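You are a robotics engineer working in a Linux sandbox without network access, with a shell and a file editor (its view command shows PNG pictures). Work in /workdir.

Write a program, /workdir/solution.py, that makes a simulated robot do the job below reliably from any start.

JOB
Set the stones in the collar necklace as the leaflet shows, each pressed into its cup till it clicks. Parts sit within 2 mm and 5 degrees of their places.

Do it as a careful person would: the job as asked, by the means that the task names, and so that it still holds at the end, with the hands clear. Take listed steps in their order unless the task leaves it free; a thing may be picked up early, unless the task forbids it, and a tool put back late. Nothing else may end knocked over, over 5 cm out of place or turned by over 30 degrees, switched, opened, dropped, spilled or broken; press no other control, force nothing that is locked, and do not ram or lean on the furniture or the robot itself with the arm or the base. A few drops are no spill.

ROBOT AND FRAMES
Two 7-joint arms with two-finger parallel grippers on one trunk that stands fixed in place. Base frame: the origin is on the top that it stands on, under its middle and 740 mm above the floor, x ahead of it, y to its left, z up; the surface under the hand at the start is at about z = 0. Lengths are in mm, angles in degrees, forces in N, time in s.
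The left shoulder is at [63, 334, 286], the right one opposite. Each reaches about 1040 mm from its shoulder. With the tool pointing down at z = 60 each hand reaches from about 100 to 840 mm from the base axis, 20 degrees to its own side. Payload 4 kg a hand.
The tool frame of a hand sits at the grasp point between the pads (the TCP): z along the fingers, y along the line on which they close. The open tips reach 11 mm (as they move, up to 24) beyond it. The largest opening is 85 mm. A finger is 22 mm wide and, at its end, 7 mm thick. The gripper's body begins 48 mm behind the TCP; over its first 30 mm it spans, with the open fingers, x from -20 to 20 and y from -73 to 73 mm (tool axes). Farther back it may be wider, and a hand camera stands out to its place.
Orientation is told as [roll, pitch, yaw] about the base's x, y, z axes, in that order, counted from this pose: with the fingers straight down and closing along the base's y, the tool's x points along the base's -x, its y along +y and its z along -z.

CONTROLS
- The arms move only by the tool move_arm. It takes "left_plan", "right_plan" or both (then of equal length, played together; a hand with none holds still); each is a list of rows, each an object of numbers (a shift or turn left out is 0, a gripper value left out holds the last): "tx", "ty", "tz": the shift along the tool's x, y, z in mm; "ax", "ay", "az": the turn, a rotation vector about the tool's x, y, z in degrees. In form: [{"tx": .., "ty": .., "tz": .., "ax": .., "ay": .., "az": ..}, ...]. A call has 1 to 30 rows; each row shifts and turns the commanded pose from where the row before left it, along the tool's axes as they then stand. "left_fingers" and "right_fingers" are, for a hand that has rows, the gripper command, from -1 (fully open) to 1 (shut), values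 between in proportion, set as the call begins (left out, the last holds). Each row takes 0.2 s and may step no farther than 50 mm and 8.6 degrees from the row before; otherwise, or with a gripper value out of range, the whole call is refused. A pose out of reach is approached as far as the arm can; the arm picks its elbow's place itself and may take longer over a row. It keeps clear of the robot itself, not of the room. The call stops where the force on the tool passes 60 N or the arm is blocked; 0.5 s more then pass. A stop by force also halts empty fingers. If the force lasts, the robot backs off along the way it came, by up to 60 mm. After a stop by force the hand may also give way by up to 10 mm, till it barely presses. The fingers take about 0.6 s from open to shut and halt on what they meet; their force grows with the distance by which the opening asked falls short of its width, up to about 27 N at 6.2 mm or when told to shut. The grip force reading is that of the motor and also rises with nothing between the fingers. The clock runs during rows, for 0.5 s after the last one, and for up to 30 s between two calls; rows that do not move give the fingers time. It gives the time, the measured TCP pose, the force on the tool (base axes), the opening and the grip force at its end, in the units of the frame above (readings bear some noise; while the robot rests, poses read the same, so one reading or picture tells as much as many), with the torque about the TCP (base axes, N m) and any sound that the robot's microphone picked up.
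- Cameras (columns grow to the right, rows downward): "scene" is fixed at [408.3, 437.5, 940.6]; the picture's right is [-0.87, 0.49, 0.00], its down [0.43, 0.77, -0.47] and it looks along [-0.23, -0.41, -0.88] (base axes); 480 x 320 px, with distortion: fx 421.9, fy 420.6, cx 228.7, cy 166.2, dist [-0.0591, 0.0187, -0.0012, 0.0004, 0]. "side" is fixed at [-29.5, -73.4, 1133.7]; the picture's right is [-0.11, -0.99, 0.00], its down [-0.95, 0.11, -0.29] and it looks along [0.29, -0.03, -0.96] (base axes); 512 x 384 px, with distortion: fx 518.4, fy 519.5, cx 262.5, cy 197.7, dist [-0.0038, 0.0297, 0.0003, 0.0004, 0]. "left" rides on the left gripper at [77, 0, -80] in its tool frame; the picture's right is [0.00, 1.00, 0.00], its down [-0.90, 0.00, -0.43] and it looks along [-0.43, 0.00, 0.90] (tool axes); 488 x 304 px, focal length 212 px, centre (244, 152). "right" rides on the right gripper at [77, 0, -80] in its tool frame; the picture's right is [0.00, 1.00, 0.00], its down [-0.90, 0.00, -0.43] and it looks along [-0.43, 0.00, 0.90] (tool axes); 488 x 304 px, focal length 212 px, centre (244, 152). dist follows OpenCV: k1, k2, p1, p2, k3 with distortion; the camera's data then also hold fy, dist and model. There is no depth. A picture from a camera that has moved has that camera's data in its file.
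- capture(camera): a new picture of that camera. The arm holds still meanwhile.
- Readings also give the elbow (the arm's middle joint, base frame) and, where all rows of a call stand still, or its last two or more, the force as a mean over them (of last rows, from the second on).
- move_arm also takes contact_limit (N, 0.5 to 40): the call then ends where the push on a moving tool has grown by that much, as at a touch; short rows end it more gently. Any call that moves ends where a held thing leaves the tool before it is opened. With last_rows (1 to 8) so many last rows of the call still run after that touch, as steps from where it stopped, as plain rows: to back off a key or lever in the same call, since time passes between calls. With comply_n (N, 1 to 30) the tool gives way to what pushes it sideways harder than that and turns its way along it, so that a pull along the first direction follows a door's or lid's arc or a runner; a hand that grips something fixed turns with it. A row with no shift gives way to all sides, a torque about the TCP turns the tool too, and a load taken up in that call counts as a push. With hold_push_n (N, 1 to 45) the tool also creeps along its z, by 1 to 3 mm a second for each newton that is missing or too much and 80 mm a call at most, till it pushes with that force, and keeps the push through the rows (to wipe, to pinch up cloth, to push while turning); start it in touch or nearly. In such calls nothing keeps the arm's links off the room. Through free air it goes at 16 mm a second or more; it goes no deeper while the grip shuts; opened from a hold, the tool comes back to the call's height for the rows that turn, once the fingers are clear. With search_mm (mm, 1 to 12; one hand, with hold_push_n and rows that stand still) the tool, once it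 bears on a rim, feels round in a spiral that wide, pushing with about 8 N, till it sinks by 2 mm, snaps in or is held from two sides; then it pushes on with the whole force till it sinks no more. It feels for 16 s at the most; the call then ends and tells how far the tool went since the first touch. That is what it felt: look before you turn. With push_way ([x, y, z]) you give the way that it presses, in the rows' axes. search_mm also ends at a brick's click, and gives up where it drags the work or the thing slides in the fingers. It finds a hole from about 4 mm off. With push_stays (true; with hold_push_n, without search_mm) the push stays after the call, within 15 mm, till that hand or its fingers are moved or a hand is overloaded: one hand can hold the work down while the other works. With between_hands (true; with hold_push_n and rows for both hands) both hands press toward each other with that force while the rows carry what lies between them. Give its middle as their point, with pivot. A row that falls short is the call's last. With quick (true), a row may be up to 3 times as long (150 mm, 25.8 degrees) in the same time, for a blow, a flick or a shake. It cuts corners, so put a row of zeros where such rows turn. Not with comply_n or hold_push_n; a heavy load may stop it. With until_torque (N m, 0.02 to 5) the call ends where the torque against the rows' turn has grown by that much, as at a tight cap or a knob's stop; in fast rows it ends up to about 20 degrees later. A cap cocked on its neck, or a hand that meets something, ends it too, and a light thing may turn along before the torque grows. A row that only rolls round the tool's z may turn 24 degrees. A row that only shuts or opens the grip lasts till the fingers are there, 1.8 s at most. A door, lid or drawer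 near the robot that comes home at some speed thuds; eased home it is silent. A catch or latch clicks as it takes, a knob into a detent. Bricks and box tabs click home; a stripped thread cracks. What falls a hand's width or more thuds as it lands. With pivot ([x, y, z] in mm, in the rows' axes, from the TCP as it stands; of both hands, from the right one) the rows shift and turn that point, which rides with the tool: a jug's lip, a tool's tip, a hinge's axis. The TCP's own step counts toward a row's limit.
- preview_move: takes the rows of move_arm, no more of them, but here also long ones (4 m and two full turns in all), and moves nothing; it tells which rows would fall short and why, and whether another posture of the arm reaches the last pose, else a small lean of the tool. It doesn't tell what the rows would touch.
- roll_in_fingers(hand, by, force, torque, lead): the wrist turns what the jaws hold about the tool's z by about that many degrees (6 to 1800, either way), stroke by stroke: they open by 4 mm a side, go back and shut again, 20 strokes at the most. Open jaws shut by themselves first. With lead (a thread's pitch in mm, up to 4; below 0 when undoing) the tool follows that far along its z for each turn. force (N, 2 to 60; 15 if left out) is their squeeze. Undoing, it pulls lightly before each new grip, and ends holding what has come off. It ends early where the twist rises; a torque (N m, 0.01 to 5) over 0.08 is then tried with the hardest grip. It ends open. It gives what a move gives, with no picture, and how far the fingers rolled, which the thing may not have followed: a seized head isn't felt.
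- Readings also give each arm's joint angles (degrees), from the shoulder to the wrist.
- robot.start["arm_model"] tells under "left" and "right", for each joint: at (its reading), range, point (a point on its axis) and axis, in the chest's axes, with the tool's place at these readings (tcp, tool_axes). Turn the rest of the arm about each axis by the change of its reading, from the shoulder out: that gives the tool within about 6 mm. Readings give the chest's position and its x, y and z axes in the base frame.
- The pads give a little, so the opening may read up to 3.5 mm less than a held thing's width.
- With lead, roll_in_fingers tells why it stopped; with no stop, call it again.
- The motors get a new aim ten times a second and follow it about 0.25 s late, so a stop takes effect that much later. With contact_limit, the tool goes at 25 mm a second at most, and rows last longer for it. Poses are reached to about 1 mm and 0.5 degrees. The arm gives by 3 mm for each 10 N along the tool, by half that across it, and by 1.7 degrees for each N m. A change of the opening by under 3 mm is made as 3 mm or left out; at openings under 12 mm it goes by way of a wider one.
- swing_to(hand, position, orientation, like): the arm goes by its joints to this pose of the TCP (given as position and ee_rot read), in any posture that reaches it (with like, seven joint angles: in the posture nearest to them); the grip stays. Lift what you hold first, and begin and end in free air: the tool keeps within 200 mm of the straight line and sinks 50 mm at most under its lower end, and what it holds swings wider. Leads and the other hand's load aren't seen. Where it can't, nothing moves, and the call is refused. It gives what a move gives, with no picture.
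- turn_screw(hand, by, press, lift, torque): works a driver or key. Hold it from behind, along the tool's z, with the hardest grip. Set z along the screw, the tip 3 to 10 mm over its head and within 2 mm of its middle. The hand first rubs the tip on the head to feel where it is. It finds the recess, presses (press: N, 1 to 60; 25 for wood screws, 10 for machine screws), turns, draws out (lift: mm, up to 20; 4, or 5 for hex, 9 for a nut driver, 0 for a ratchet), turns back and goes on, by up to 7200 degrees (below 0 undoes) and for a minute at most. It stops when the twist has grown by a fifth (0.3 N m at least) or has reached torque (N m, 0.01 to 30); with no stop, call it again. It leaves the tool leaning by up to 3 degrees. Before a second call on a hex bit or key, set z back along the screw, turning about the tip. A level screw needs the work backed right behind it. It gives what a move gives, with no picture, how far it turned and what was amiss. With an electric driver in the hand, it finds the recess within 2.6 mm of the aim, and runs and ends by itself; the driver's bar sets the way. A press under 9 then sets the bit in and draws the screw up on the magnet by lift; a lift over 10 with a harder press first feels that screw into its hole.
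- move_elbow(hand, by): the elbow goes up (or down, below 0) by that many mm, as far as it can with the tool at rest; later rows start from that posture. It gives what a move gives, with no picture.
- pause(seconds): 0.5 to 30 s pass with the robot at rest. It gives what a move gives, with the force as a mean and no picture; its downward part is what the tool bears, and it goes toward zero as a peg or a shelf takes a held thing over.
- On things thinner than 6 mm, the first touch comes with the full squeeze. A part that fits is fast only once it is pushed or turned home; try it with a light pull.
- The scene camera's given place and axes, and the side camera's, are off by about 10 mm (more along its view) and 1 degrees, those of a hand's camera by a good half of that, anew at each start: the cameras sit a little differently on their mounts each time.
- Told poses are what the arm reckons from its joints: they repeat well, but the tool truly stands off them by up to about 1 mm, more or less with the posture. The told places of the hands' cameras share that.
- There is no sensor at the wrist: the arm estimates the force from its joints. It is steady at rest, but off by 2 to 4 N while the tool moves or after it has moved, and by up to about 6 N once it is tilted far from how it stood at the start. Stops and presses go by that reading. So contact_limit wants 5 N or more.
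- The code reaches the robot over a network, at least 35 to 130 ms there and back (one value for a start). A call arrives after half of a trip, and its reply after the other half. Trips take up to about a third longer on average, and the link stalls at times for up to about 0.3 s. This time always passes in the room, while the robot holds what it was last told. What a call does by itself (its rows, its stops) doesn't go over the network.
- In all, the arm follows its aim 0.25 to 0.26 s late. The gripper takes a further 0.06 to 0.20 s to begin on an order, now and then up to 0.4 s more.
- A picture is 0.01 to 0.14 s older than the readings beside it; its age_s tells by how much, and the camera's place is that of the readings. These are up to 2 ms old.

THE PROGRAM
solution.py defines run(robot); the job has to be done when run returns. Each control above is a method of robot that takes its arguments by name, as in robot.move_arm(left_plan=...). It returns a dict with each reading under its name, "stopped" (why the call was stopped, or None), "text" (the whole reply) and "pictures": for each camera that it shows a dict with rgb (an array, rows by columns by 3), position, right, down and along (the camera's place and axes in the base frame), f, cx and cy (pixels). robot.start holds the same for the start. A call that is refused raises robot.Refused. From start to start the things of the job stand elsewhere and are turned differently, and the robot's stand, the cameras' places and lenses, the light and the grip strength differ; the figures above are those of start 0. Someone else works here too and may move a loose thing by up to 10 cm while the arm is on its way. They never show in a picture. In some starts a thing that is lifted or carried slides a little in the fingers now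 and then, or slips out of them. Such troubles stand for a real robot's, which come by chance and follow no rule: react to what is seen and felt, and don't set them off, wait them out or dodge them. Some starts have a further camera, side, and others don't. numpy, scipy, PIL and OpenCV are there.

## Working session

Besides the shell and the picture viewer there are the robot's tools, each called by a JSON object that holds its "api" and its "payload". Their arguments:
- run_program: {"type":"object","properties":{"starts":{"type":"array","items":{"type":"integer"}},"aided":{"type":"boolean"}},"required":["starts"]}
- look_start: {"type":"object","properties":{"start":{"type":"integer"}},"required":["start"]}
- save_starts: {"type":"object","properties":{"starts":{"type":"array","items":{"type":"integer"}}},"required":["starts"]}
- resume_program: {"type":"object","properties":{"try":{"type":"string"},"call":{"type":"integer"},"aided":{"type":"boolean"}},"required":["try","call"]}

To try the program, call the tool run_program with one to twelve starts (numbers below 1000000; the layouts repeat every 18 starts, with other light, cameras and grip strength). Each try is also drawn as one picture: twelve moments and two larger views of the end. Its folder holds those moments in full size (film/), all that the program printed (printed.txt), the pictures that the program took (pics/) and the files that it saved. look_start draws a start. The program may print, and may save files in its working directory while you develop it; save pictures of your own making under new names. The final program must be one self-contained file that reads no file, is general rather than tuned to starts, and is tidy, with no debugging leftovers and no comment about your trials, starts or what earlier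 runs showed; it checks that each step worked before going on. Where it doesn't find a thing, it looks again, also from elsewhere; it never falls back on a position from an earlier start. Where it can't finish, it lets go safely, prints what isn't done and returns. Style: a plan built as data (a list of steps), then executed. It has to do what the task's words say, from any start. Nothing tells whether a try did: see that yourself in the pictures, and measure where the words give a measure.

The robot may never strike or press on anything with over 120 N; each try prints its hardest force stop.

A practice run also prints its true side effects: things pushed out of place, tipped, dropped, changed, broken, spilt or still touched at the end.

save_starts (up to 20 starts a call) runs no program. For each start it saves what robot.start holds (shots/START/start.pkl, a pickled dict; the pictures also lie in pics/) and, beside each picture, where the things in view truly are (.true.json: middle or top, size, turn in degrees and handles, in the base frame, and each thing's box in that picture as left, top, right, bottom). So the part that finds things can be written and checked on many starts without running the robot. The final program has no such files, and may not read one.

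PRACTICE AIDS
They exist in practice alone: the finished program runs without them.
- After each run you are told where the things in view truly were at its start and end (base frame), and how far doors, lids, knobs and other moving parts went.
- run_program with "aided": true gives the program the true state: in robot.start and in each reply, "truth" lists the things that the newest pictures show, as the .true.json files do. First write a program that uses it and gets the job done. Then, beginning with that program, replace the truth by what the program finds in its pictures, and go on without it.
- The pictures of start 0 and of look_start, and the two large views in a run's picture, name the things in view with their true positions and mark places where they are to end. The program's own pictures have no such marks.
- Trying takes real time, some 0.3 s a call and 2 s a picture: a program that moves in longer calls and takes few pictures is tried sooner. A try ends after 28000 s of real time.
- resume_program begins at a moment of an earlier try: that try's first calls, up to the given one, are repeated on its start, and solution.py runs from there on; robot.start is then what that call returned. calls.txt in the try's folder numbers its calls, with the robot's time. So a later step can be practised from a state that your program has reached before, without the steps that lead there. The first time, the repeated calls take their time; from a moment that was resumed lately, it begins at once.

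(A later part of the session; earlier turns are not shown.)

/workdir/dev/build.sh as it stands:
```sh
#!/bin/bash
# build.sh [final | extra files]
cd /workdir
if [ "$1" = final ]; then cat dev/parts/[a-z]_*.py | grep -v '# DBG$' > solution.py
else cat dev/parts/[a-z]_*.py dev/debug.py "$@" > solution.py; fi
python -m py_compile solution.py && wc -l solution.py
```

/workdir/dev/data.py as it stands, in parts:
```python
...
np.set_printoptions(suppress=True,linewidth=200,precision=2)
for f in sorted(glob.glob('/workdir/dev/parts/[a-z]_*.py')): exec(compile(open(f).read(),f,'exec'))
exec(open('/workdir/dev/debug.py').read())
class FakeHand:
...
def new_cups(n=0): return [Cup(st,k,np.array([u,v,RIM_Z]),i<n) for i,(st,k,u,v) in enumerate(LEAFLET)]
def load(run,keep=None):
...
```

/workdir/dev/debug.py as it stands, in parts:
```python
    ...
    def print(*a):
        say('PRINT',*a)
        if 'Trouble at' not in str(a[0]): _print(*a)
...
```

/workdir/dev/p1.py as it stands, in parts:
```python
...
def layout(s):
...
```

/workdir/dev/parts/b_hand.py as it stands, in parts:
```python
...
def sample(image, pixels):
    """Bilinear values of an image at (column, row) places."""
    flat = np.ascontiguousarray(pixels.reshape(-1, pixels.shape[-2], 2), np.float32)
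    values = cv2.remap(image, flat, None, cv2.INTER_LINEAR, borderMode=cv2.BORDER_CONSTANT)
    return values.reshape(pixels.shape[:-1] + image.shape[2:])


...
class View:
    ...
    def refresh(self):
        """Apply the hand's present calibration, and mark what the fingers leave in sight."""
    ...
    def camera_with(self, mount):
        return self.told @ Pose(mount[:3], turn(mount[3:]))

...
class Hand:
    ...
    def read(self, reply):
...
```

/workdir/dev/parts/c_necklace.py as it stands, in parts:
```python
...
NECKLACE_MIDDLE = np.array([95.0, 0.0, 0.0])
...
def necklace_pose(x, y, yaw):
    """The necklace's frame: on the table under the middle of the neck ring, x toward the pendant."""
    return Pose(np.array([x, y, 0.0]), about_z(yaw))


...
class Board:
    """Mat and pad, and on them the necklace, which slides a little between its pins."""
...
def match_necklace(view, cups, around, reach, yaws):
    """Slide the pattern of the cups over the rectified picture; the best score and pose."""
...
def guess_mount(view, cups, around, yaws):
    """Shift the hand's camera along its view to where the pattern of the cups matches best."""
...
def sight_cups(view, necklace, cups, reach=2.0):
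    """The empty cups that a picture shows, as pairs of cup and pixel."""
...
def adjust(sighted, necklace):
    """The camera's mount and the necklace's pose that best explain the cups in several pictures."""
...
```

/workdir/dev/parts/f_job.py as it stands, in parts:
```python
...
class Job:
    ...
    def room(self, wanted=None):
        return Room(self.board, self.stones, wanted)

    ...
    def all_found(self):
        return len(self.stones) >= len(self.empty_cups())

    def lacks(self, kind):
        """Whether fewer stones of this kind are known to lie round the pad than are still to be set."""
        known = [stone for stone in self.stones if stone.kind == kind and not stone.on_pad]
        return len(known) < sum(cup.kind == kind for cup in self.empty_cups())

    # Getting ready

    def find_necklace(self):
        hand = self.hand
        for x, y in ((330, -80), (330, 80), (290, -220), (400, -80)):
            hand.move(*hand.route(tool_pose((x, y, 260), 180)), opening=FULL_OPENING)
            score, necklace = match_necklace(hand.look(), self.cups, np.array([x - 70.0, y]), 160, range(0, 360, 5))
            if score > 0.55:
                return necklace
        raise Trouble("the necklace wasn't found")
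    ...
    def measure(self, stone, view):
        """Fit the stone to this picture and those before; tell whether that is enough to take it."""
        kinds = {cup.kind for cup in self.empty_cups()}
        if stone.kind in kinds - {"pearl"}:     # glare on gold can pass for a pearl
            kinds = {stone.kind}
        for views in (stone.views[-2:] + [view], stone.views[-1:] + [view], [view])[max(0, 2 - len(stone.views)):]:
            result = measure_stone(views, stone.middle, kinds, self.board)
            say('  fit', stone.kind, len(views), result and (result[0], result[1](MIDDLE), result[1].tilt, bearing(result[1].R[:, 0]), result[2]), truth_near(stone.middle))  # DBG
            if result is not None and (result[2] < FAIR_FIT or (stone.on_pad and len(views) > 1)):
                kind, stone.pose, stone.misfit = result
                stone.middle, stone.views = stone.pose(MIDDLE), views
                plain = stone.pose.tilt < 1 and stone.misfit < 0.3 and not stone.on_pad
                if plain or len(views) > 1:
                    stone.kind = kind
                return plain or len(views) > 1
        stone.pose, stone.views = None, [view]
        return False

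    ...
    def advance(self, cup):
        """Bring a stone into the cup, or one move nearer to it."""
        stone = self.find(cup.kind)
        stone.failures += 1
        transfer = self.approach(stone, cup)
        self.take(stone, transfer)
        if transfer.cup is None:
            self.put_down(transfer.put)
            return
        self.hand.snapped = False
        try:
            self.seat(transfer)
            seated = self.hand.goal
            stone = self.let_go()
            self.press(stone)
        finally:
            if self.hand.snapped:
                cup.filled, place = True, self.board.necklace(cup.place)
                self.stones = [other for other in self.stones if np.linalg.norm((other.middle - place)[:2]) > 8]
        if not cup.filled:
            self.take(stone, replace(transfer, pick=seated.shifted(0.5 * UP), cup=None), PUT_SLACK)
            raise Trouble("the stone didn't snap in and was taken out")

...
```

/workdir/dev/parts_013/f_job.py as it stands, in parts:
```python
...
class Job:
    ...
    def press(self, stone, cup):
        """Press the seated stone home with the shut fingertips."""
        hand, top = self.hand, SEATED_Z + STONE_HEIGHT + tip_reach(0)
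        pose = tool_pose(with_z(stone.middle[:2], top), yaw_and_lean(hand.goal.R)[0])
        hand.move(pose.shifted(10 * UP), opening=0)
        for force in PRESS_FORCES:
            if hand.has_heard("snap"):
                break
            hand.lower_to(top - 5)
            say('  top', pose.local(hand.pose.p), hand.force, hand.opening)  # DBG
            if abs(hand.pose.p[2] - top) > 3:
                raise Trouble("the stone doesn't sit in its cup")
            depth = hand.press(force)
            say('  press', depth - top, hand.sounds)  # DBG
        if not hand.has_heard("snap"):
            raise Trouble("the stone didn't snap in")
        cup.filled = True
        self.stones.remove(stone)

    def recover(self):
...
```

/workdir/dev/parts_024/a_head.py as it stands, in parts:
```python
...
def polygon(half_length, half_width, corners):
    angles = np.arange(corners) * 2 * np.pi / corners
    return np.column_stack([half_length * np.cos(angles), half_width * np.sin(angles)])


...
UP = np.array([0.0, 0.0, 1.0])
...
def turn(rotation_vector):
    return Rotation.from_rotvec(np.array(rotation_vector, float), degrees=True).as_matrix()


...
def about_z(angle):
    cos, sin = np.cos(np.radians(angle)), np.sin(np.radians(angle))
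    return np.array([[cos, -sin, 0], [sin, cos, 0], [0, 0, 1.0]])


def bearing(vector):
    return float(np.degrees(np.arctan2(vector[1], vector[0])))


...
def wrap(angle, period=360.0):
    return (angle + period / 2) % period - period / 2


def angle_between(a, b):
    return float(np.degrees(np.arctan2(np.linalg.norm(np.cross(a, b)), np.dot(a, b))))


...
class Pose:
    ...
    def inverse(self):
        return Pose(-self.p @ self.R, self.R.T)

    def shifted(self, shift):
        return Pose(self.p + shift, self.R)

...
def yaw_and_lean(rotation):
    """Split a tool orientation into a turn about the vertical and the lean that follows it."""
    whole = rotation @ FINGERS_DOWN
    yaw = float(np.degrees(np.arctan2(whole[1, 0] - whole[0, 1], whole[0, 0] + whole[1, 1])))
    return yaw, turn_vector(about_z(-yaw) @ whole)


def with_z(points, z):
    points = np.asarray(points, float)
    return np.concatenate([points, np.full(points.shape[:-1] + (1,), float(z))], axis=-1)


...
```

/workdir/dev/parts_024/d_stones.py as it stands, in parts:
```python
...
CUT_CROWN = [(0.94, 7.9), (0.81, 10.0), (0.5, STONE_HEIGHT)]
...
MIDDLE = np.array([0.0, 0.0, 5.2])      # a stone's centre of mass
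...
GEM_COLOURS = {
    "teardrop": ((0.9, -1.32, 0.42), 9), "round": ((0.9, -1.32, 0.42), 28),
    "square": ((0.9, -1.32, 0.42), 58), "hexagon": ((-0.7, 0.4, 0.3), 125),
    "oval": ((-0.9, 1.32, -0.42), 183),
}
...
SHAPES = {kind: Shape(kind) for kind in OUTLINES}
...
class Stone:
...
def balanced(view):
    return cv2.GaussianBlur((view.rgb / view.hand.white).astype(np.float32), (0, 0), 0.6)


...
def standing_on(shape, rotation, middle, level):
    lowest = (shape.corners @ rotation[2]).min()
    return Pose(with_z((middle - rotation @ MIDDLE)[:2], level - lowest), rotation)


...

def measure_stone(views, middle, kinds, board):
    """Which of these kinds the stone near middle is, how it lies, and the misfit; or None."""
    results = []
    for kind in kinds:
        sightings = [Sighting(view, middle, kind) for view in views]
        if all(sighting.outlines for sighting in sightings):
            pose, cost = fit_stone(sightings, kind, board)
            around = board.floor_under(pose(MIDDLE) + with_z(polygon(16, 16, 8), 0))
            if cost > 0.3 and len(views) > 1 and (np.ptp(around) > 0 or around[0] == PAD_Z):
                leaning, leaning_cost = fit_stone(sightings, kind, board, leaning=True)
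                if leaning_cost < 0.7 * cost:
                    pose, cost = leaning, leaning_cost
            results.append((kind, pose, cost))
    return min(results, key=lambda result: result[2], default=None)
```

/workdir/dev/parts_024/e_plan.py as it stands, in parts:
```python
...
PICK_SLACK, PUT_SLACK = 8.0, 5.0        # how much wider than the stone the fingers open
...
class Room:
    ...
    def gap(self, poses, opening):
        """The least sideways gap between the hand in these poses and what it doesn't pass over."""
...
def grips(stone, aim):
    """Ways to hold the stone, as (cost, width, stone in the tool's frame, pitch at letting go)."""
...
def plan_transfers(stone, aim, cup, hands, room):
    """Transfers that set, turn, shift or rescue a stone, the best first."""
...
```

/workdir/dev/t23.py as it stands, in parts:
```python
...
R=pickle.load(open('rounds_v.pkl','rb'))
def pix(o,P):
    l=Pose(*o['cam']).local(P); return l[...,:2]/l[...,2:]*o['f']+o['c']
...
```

```bash
cd /workdir/dev; python - <<'E'
def sub(f,a,b):
    p='/workdir/dev/parts/'+f; s=open(p).read(); assert s.count(a)==1,(f,a,s.count(a)); open(p,'w').write(s.replace(a,b))
sub('d_stones.py','''def measure_stone(views, middle, kinds, board):''','''def turned_to_corners(views, pose):
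    """An upright round stone's pose with a finer turn, from the twelve slight corners of its gem."""
    rays, radii, corners = polygon(1, 1, 120), np.arange(5, 12, 0.1), 0
    for view in views:
        signal = balanced(view) @ np.float32(GEM_COLOURS["round"][0])
        middle = pose([0, 0, CUT_CROWN[0][1]])
        for _ in range(3):
            profiles = sample(signal, view.pixels(middle + with_z(rays[:, None] * radii[:, None], 0)))
            falls = (np.minimum(np.gradient(profiles, axis=1), 0) ** 2 + 1e-6) * np.exp(-((radii - 8.4) / 2) ** 2)
            waves = np.fft.ifft(falls @ radii / falls.sum(axis=1))
            middle += [2 * waves[1].real, 2 * waves[1].imag, 0]
        corners += waves[12] * np.exp(-(angle_between(view.camera.p - middle, UP) / 30) ** 2)
    return Pose(pose.p, about_z(np.angle(corners, deg=True) / 12))


def measure_stone(views, middle, kinds, board):''')
sub('d_stones.py','''            results.append((kind, pose, cost))
    return min(results, key=lambda result: result[2], default=None)''','''            if kind == "round" and pose.tilt < 1:
                pose = turned_to_corners(views, pose)
            results.append((kind, pose, cost))
    return min(results, key=lambda result: result[2], default=None)''')
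E
cat > t26.py <<'E'
from t23 import *
class V:
    def __init__(s,o): s.rgb=o['rgb']; s.hand=FakeHand(0,0); s.hand.white=o['white']; s.camera=Pose(*o['cam']); s.o=o
    def pixels(s,P): return pix(s.o,P)
E=[]
for i,o in enumerate(R):
    if o['n']>1 and R[i-1]['run']==o['run'] and R[i-1]['true']==o['true']:
        vs=[V(x) for x in R[i-o['n']+1:i+1]]
        p=turned_to_corners(vs,Pose(o['mid']-MIDDLE,np.eye(3)))
        E.append(wrap(bearing(p.R[:,0])-o['true'],30))
E=np.array(E); print(len(E),E.mean(),E.std(),np.histogram(abs(E),np.arange(0,8,.5))[0])
E
python t26.py
cat > t27.py <<'E'
# calibration start-up under larger mount errors
from data import *
rng=np.random.default_rng(0)
runs=[d.split('/')[-1] for d in sorted(glob.glob('/workdir/runs/02[34]_start*'))]
for run in runs[int(sys.argv[1])::2]:
  tags={l.split()[2]:int(l.split()[0][1:]) for l in open(f'/workdir/runs/{run}/dbg.txt') if 'calibrated' in l}
  for side in ('left','right'):
    V=load(run,lambda e:e['side']==side and e['tag']<tags[side])[-4:]
    true=V[0].board.frame; m=V[0].hand.mount.copy()
    want=np.r_[rng.uniform(-11,11,2),rng.choice([-22,-16,16,22]),rng.uniform(-1.4,1.4,3)]
    hand=FakeHand(np.zeros(6),np.zeros(3)); sighted=[]; cups=new_cups(); necklace=true.shifted(np.r_[rng.uniform(-8,8,2),0]); n=[]
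    for v in V:
        v.told=v.camera_with(m)@Pose(want[:3],turn(want[3:])).inverse(); v.hand=hand; v.refresh()
        middle=necklace(NECKLACE_MIDDLE); yaws = bearing(necklace.R[:, 0]) + np.arange(-4, 5)
        t=time.time()
        if not sighted: guess_mount(v,cups,middle,yaws); g=hand.mount[2]; dt=time.time()-t
        _, seen = match_necklace(v, cups, middle, 30, yaws)
        s = sight_cups(v, seen, cups, 3.0); n.append(len(s))
        if len(s)>=2: sighted.append((v,s)); hand.mount,necklace,_=adjust(sighted,necklace)
    print(run,side,'want z',want[2],'guess',g,n,'err',np.abs(hand.mount-want).max().round(2),round(dt,1))
E
python t27.py 0 > a.txt & python t27.py 1 > b.txt; wait; cat a.txt b.txt
```

```text
147 0.16963803472215333 0.6520884270299845 [89 40 13  3  1  1  0  0  0  0  0  0  0  0  0]
023_start36 left want z -16.0 guess -20.0 [12, 13, 14, 15] err 0.28 0.2
023_start36 right want z -22.0 guess -24.0 [12, 15, 13, 15] err 0.77 0.3
023_start39 left want z -22.0 guess -24.0 [13, 14, 14, 15] err 0.15 0.4
023_start39 right want z 16.0 guess 8.0 [1, 9, 13, 15] err 0.15 0.2
023_start41 left want z 22.0 guess 20.0 [13, 13, 14, 15] err 0.21 0.2
023_start41 right want z -22.0 guess -24.0 [13, 15, 13, 15] err 0.38 0.2
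023_start45 left want z 16.0 guess 16.0 [14, 14, 14, 15] err 1.13 0.2
023_start45 right want z 16.0 guess 8.0 [8, 15, 13, 15] err 0.39 0.2
023_start49 left want z 22.0 guess 20.0 [13, 13, 13, 15] err 0.27 0.2
023_start49 right want z -22.0 guess -20.0 [11, 14, 13, 15] err 0.3 0.3
023_start52 left want z -16.0 guess -20.0 [12, 14, 13, 15] err 0.38 0.3
023_start52 right want z 22.0 guess 16.0 [9, 15, 13, 15] err 0.12 0.2
024_start54 left want z 22.0 guess 20.0 [14, 13, 14, 15] err 0.24 0.2
024_start54 right want z -22.0 guess -24.0 [13, 15, 13, 15] err 0.22 0.2
024_start56 left want z -22.0 guess -24.0 [14, 14, 14, 15] err 0.09 0.2
024_start56 right want z 22.0 guess 12.0 [12, 15, 13, 15] err 0.58 0.3
024_start59 left want z 22.0 guess 16.0 [12, 13, 13, 15] err 0.31 0.2
024_start59 right want z 22.0 guess 16.0 [4, 14, 13, 15] err 0.19 0.2
024_start62 left want z 22.0 guess 16.0 [13, 13, 13, 15] err 0.06 0.2
024_start62 right want z 16.0 guess 12.0 [10, 14, 13, 15] err 0.23 0.2
024_start66 left want z -22.0 guess -24.0 [13, 13, 14, 15] err 0.95 0.2
024_start66 right want z -22.0 guess -24.0 [13, 15, 13, 15] err 0.55 0.2
024_start68 left want z 16.0 guess 12.0 [13, 13, 14, 15] err 0.07 0.2
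024_start68 right want z 22.0 guess 16.0 [12, 15, 13, 15] err 0.32 0.2
023_start37 left want z -16.0 guess -20.0 [13, 13, 13, 15] err 0.55 0.2
023_start37 right want z -22.0 guess -24.0 [10, 15, 13, 15] err 0.42 0.3
023_start40 left want z -22.0 guess -24.0 [13, 13, 13, 15] err 0.4 0.3
023_start40 right want z 16.0 guess 8.0 [5, 14, 13, 15] err 0.31 0.2
023_start43 left want z 22.0 guess 20.0 [13, 13, 14, 15] err 0.06 0.2
023_start43 right want z -22.0 guess -24.0 [13, 15, 13, 15] err 0.11 0.2
023_start47 left want z 16.0 guess 12.0 [13, 13, 14, 15] err 0.63 0.2
023_start47 right want z 16.0 guess 12.0 [13, 14, 13, 15] err 0.63 0.2
023_start51 left want z 22.0 guess 24.0 [13, 12, 15, 15] err 0.03 0.2
023_start51 right want z -22.0 guess -20.0 [12, 15, 13, 15] err 0.44 0.2
023_start53 left want z -16.0 guess -20.0 [12, 14, 14, 15] err 0.14 0.2
023_start53 right want z 22.0 guess 16.0 [9, 15, 13, 15] err 0.21 0.3
024_start55 left want z 22.0 guess 16.0 [12, 14, 12, 15] err 0.57 0.2
024_start55 right want z -22.0 guess -24.0 [14, 15, 13, 15] err 0.29 0.2
024_start58 left want z -22.0 guess -24.0 [13, 13, 14, 15] err 0.37 0.2
024_start58 right want z 22.0 guess 16.0 [12, 14, 13, 15] err 0.07 0.2
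024_start60 left want z 22.0 guess 16.0 [14, 13, 14, 15] err 0.76 0.3
024_start60 right want z 22.0 guess 20.0 [13, 14, 13, 15] err 0.31 0.2
024_start64 left want z 22.0 guess 16.0 [13, 14, 14, 15] err 0.23 0.2
024_start64 right want z 16.0 guess 8.0 [4, 14, 13, 15] err 0.29 0.2
024_start67 left want z -22.0 guess -24.0 [14, 14, 14, 15] err 0.08 0.2
024_start67 right want z -22.0 guess -24.0 [11, 13, 13, 14] err 0.34 0.3
024_start69 left want z 16.0 guess 12.0 [12, 13, 14, 15] err 0.3 0.2
024_start69 right want z 22.0 guess 12.0 [9, 14, 13, 15] err 0.32 0.2
```

```bash
cd /workdir/dev; cat p3.py | head -60; grep -n "hover cup" ../runs/024_start58/dbg.txt | cut -c1-60
```

```text
# simulate chains of transfers for tilted stones in all yaws at given places
from p1 import *
def chain(s,kind,P,tilt,yaw,verbose=False):
    job=Job(Rb); job.board=Board(necklace_pose(351.5 if s in(0,5,12,15) else 401.5,-118,180),job.cups)
    for h in job.hands: h.parked=True
    job.stones=[x for x in layout(s) if np.linalg.norm(x.middle[:2]-P[:2])>22]
    rest=[r for (t,_),r in SHAPES[kind].rests.items() if t==tilt][0]
    pose=standing_on(SHAPES[kind],about_z(yaw)@rest,P,float(job.board.floor_under(P)))
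    cup=[c for c in job.cups if c.kind==kind][-1]; hist=[]
    for i in range(7):
        st=Stone(kind,pose(MIDDLE),pose); job.stones.append(st); T=None
        for aim in (['turn'] if st.pose.tilt>12 else ['set'])+["shift","rescue"]:
            T=[t for t in plan_transfers(st,aim,cup if aim=='set' else None,job.hands,job.room(st))][:4]
            T=[t for t in T if feasible(job.room(st),t)=='.....']
            if T: break
        if not T: return hist+['FAIL']
        t=T[0]; hist.append(f'{aim}:{t.hand.side[0]}{t.cost:.0f}')
        if aim=='set': return hist
        job.stones.remove(st); q=t.put@t.held
        R=q.R if q.tilt>35 else about_z(bearing(q.R[:,0]))
        pose=standing_on(SHAPES[kind],R,q(MIDDLE),MAT_Z)
    return hist+['LOOP']
if __name__=='__main__':
  for s,kind,P,tilt in eval(sys.argv[1]):
    for yaw in range(0,360,int(sys.argv[2])):
        t0=time.time(); print(s,kind,P,tilt,yaw,*chain(s,kind,np.array([*P,10.]),tilt,yaw),f'{time.time()-t0:.0f}s',flush=True)
19:#66   hover cup [0.20 0.17 -0.00] true ([-1.72 0.97 20.9]
31:#89   hover cup [0.43 0.30 0.00] true ([1.83 0.61 20.8] 2
57:#139   hover cup [0.62 0.14 0.00] true ([1.02 0.58 20.7] 
71:#164   hover cup [0.91 0.54 0.00] true ([1.72 0.52 21.0] 
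90:#201   hover cup [1.69 0.64 0.00] true ([1.91 -0.49 22.1]
103:#225   hover cup [1.60 0.02 0.00] true ([5.98 -0.07 21.7
120:#253   hover cup [2.44 0.33 0.00] true ([-6.81 -0.18 22.
135:#280   hover cup [2.21 0.16 0.00] true ([-0.12 0.08 20.5
148:#308   hover cup [2.84 0.12 0.00] true ([7.34 -0.17 21.7
161:#335   hover cup [2.10 0.07 0.00] true ([-6.15 -0.17 21.
175:#363   hover cup [3.21 -0.25 0.00] true ([7.19 0.28 21.1
191:#391   hover cup [2.74 -0.33 0.00] true ([-0.29 1.32 21.
203:#414   hover cup [2.70 -1.28 0.00] true ([-0.40 0.77 20.
220:#446   hover cup [4.01 -0.85 0.00] true ([3.92 1.08 20.6
235:#472   hover cup [4.33 -0.71 0.00] true ([0.40 -0.30 19.
```

```bash
cd /workdir/dev; cat p1.py | head -50; cat > p4.py <<'E'
from p1 import *
job=Job(Rb); job.board=Board(necklace_pose(402.3,-118,180),job.cups)
for h in job.hands: h.parked=True
P=np.array([191.5,88.7,6.76])
job.stones=[x for x in layout(4) if np.linalg.norm(x.middle[:2]-P[:2])>22]
rest=[r for (t,_),r in SHAPES['pearl'].rests.items() if t==90][0]
pose=standing_on(SHAPES['pearl'],about_z(-84)@rest,P,0); print(pose.R, pose(MIDDLE))
st=Stone('pearl',pose(MIDDLE),pose); job.stones.append(st); room=job.room(st)
for aim in ('turn','shift','rescue'):
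    H=list(grips(st,aim)); print(aim,len(H),len(plan_transfers(st,aim,None,job.hands,room)))
    G=[(room.gap([pose@held.inverse()],w+PICK_SLACK),round(w,1),round(yaw_and_lean((pose@held.inverse()).R)[0]),pitch,held.p[0].round(1)) for c,w,held,pitch in H]
    print(sorted(G,reverse=True)[:5])
E
python p4.py
```

```text
from data import *
import json,time
class Rb: start=pickle.load(open('../shots/0/start.pkl','rb'))
def layout(s):
    T={}
    for f in glob.glob(f'../shots/{s}/pics/*.true.json')+glob.glob(f'../shots/{s+18}/pics/*.true.json'):
        for t in json.load(open(f))['things']:
            if 'stone' in t['name']: T[tuple(t['centre'])]=t
    out=[]
    for c,t in T.items():
        k=t['name'].split()[0]; R=about_z(t['yaw']-90)@turn([0,t['tilt'],0]); c=np.array(c,float)
        p=standing_on(SHAPES[k],R,c,10 if c[2]>13 else 0); out.append(Stone(k,p(MIDDLE),p))
    if s==15 and not any(x.middle[0]<30 for x in out):
        p=Pose(np.array([13,-241,0.]),about_z(10)); out.append(Stone('round',p(MIDDLE),p))
    return out
def feasible(room,t):
    h=t.hand; start=tool_pose([300,0,90],bearing([300,0,0]-h.shoulder)+180)
    W=[room.way(h,a,b,o) for a,b,o in ((start,t.pick.shifted(HOVER*UP),LOOK_OPENING),(t.pick.shifted(HOVER*UP),t.pick,30),(t.pick,t.put.shifted(HOVER*UP),30),(t.put.shifted(HOVER*UP),t.put,30),(t.put.shifted(18*UP),start,50))]
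    return ''.join('.' if w else 'X' for w in W)
if __name__=='__main__':
  for s in map(int,sys.argv[1:]):
    job=Job(Rb); job.board=Board(necklace_pose(351.5 if s in(0,5,12,15) else 401.5,-118,180),job.cups); job.stones=layout(s)
    for h in job.hands: h.parked=True
    line=[]
    for cup in job.cups:
        st=[x for x in job.stones if x.kind==cup.kind]
        if not st: continue
        st=st[0]; t0=time.time()
        for aim in (['turn'] if st.pose.tilt>12 else ['set'])+["shift","rescue"]:
            T=plan_transfers(st,aim,cup if aim=='set' else None,job.hands,job.room(st))
            if T: break
        t=T[0] if T else None
        w=[feasible(job.room(st),t) for t in T[:1]]
        if w!=['.....']: w=[feasible(job.room(st),t) for t in T[:6]]
        vp=[len(viewpoints(h,st.middle,140,job.room())) for h in job.hands]
        if not t or aim!='set' or t.cost>6 or len(w)!=1 or len(T)<4 or sum(vp)<10:
            print(s,st.kind,st.middle.round(),round(st.pose.tilt),aim,len(T),t and (t.hand.side,round(t.cost,1),round(t.hand.polar(t.pick)[5]),round(t.hand.polar(t.put)[5]),fmt(t.held.p),round(t.width,1)),*w,vp)
        line.append(f"{t.hand.side[0]}{round(t.hand.polar(t.pick)[5])}" if t else '--')
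        job.stones.remove(st); cup.filled=True
    print(s,' '.join(line))
[[ 0.26  0.96  0.1 ]
 [ 0.03  0.1  -0.99]
 [-0.97  0.26  0.  ]] [191.5   88.7    6.76]
turn 36 0
[(-5.8954437541032405, 13.5, 96, 56.999999999999986, np.float64(-8.6)), (-5.911830410846477, 13.5, 96, 61.999999999999986, np.float64(-8.6)), (-11.341116848057851, 13.5, -84, 0, np.float64(-5.8)), (-11.411842173561894, 13.5, -84, -5, np.float64(-5.5)), (-11.534399540025191, 13.5, -84, -10, np.float64(-5.3))]
shift 120 0
[(-9.715399133463677, 13.5, 96, 20, np.float64(1.6)), (-9.715399133463677, 13.5, -84, -20, np.float64(-1.6)), (-9.88225443426444, 13.5, 96, 20, np.float64(0.1)), (-9.88225443426444, 13.5, -84, -20, np.float64(-0.1)), (-10.049109735065201, 13.5, 96, 20, np.float64(-1.4))]
rescue 956 20
[(11.998028481203477, 12.8, 0, 20, np.float64(-7.1)), (11.998028481203477, 12.8, -180, -20, np.float64(7.1)), (10.162019118064876, 12.8, 0, 0, np.float64(-7.1)), (10.162019118064876, 12.8, -180, 0, np.float64(7.1)), (9.337584050013675, 12.8, 0, 20, np.float64(-4.6))]
```

```bash
cd /workdir/dev; python - <<'E'
def sub(f,a,b):
    p='/workdir/dev/parts/'+f; s=open(p).read(); assert s.count(a)==1,(f,a,s.count(a)); open(p,'w').write(s.replace(a,b))
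sub('f_job.py','''                stone.middle, stone.views = stone.pose(MIDDLE), views
''','''                stone.middle, stone.views = stone.pose(MIDDLE), views
                self.forget(stone.middle, 11, but=stone)
''')
sub('f_job.py','''                cup.filled, place = True, self.board.necklace(cup.place)
                self.stones = [other for other in self.stones if np.linalg.norm((other.middle - place)[:2]) > 8]
''','''                cup.filled = True
                self.forget(self.board.necklace(cup.place), 8)
''')
sub('f_job.py','''    # Getting ready
''','''    def forget(self, place, radius, but=None):
        """Strike the stones at a place off the list."""
        self.stones = [stone for stone in self.stones
                       if stone is but or np.linalg.norm((stone.middle - place)[:2]) > radius]

    # Getting ready
''')
E
./build.sh
```

```text
1848 solution.py
```

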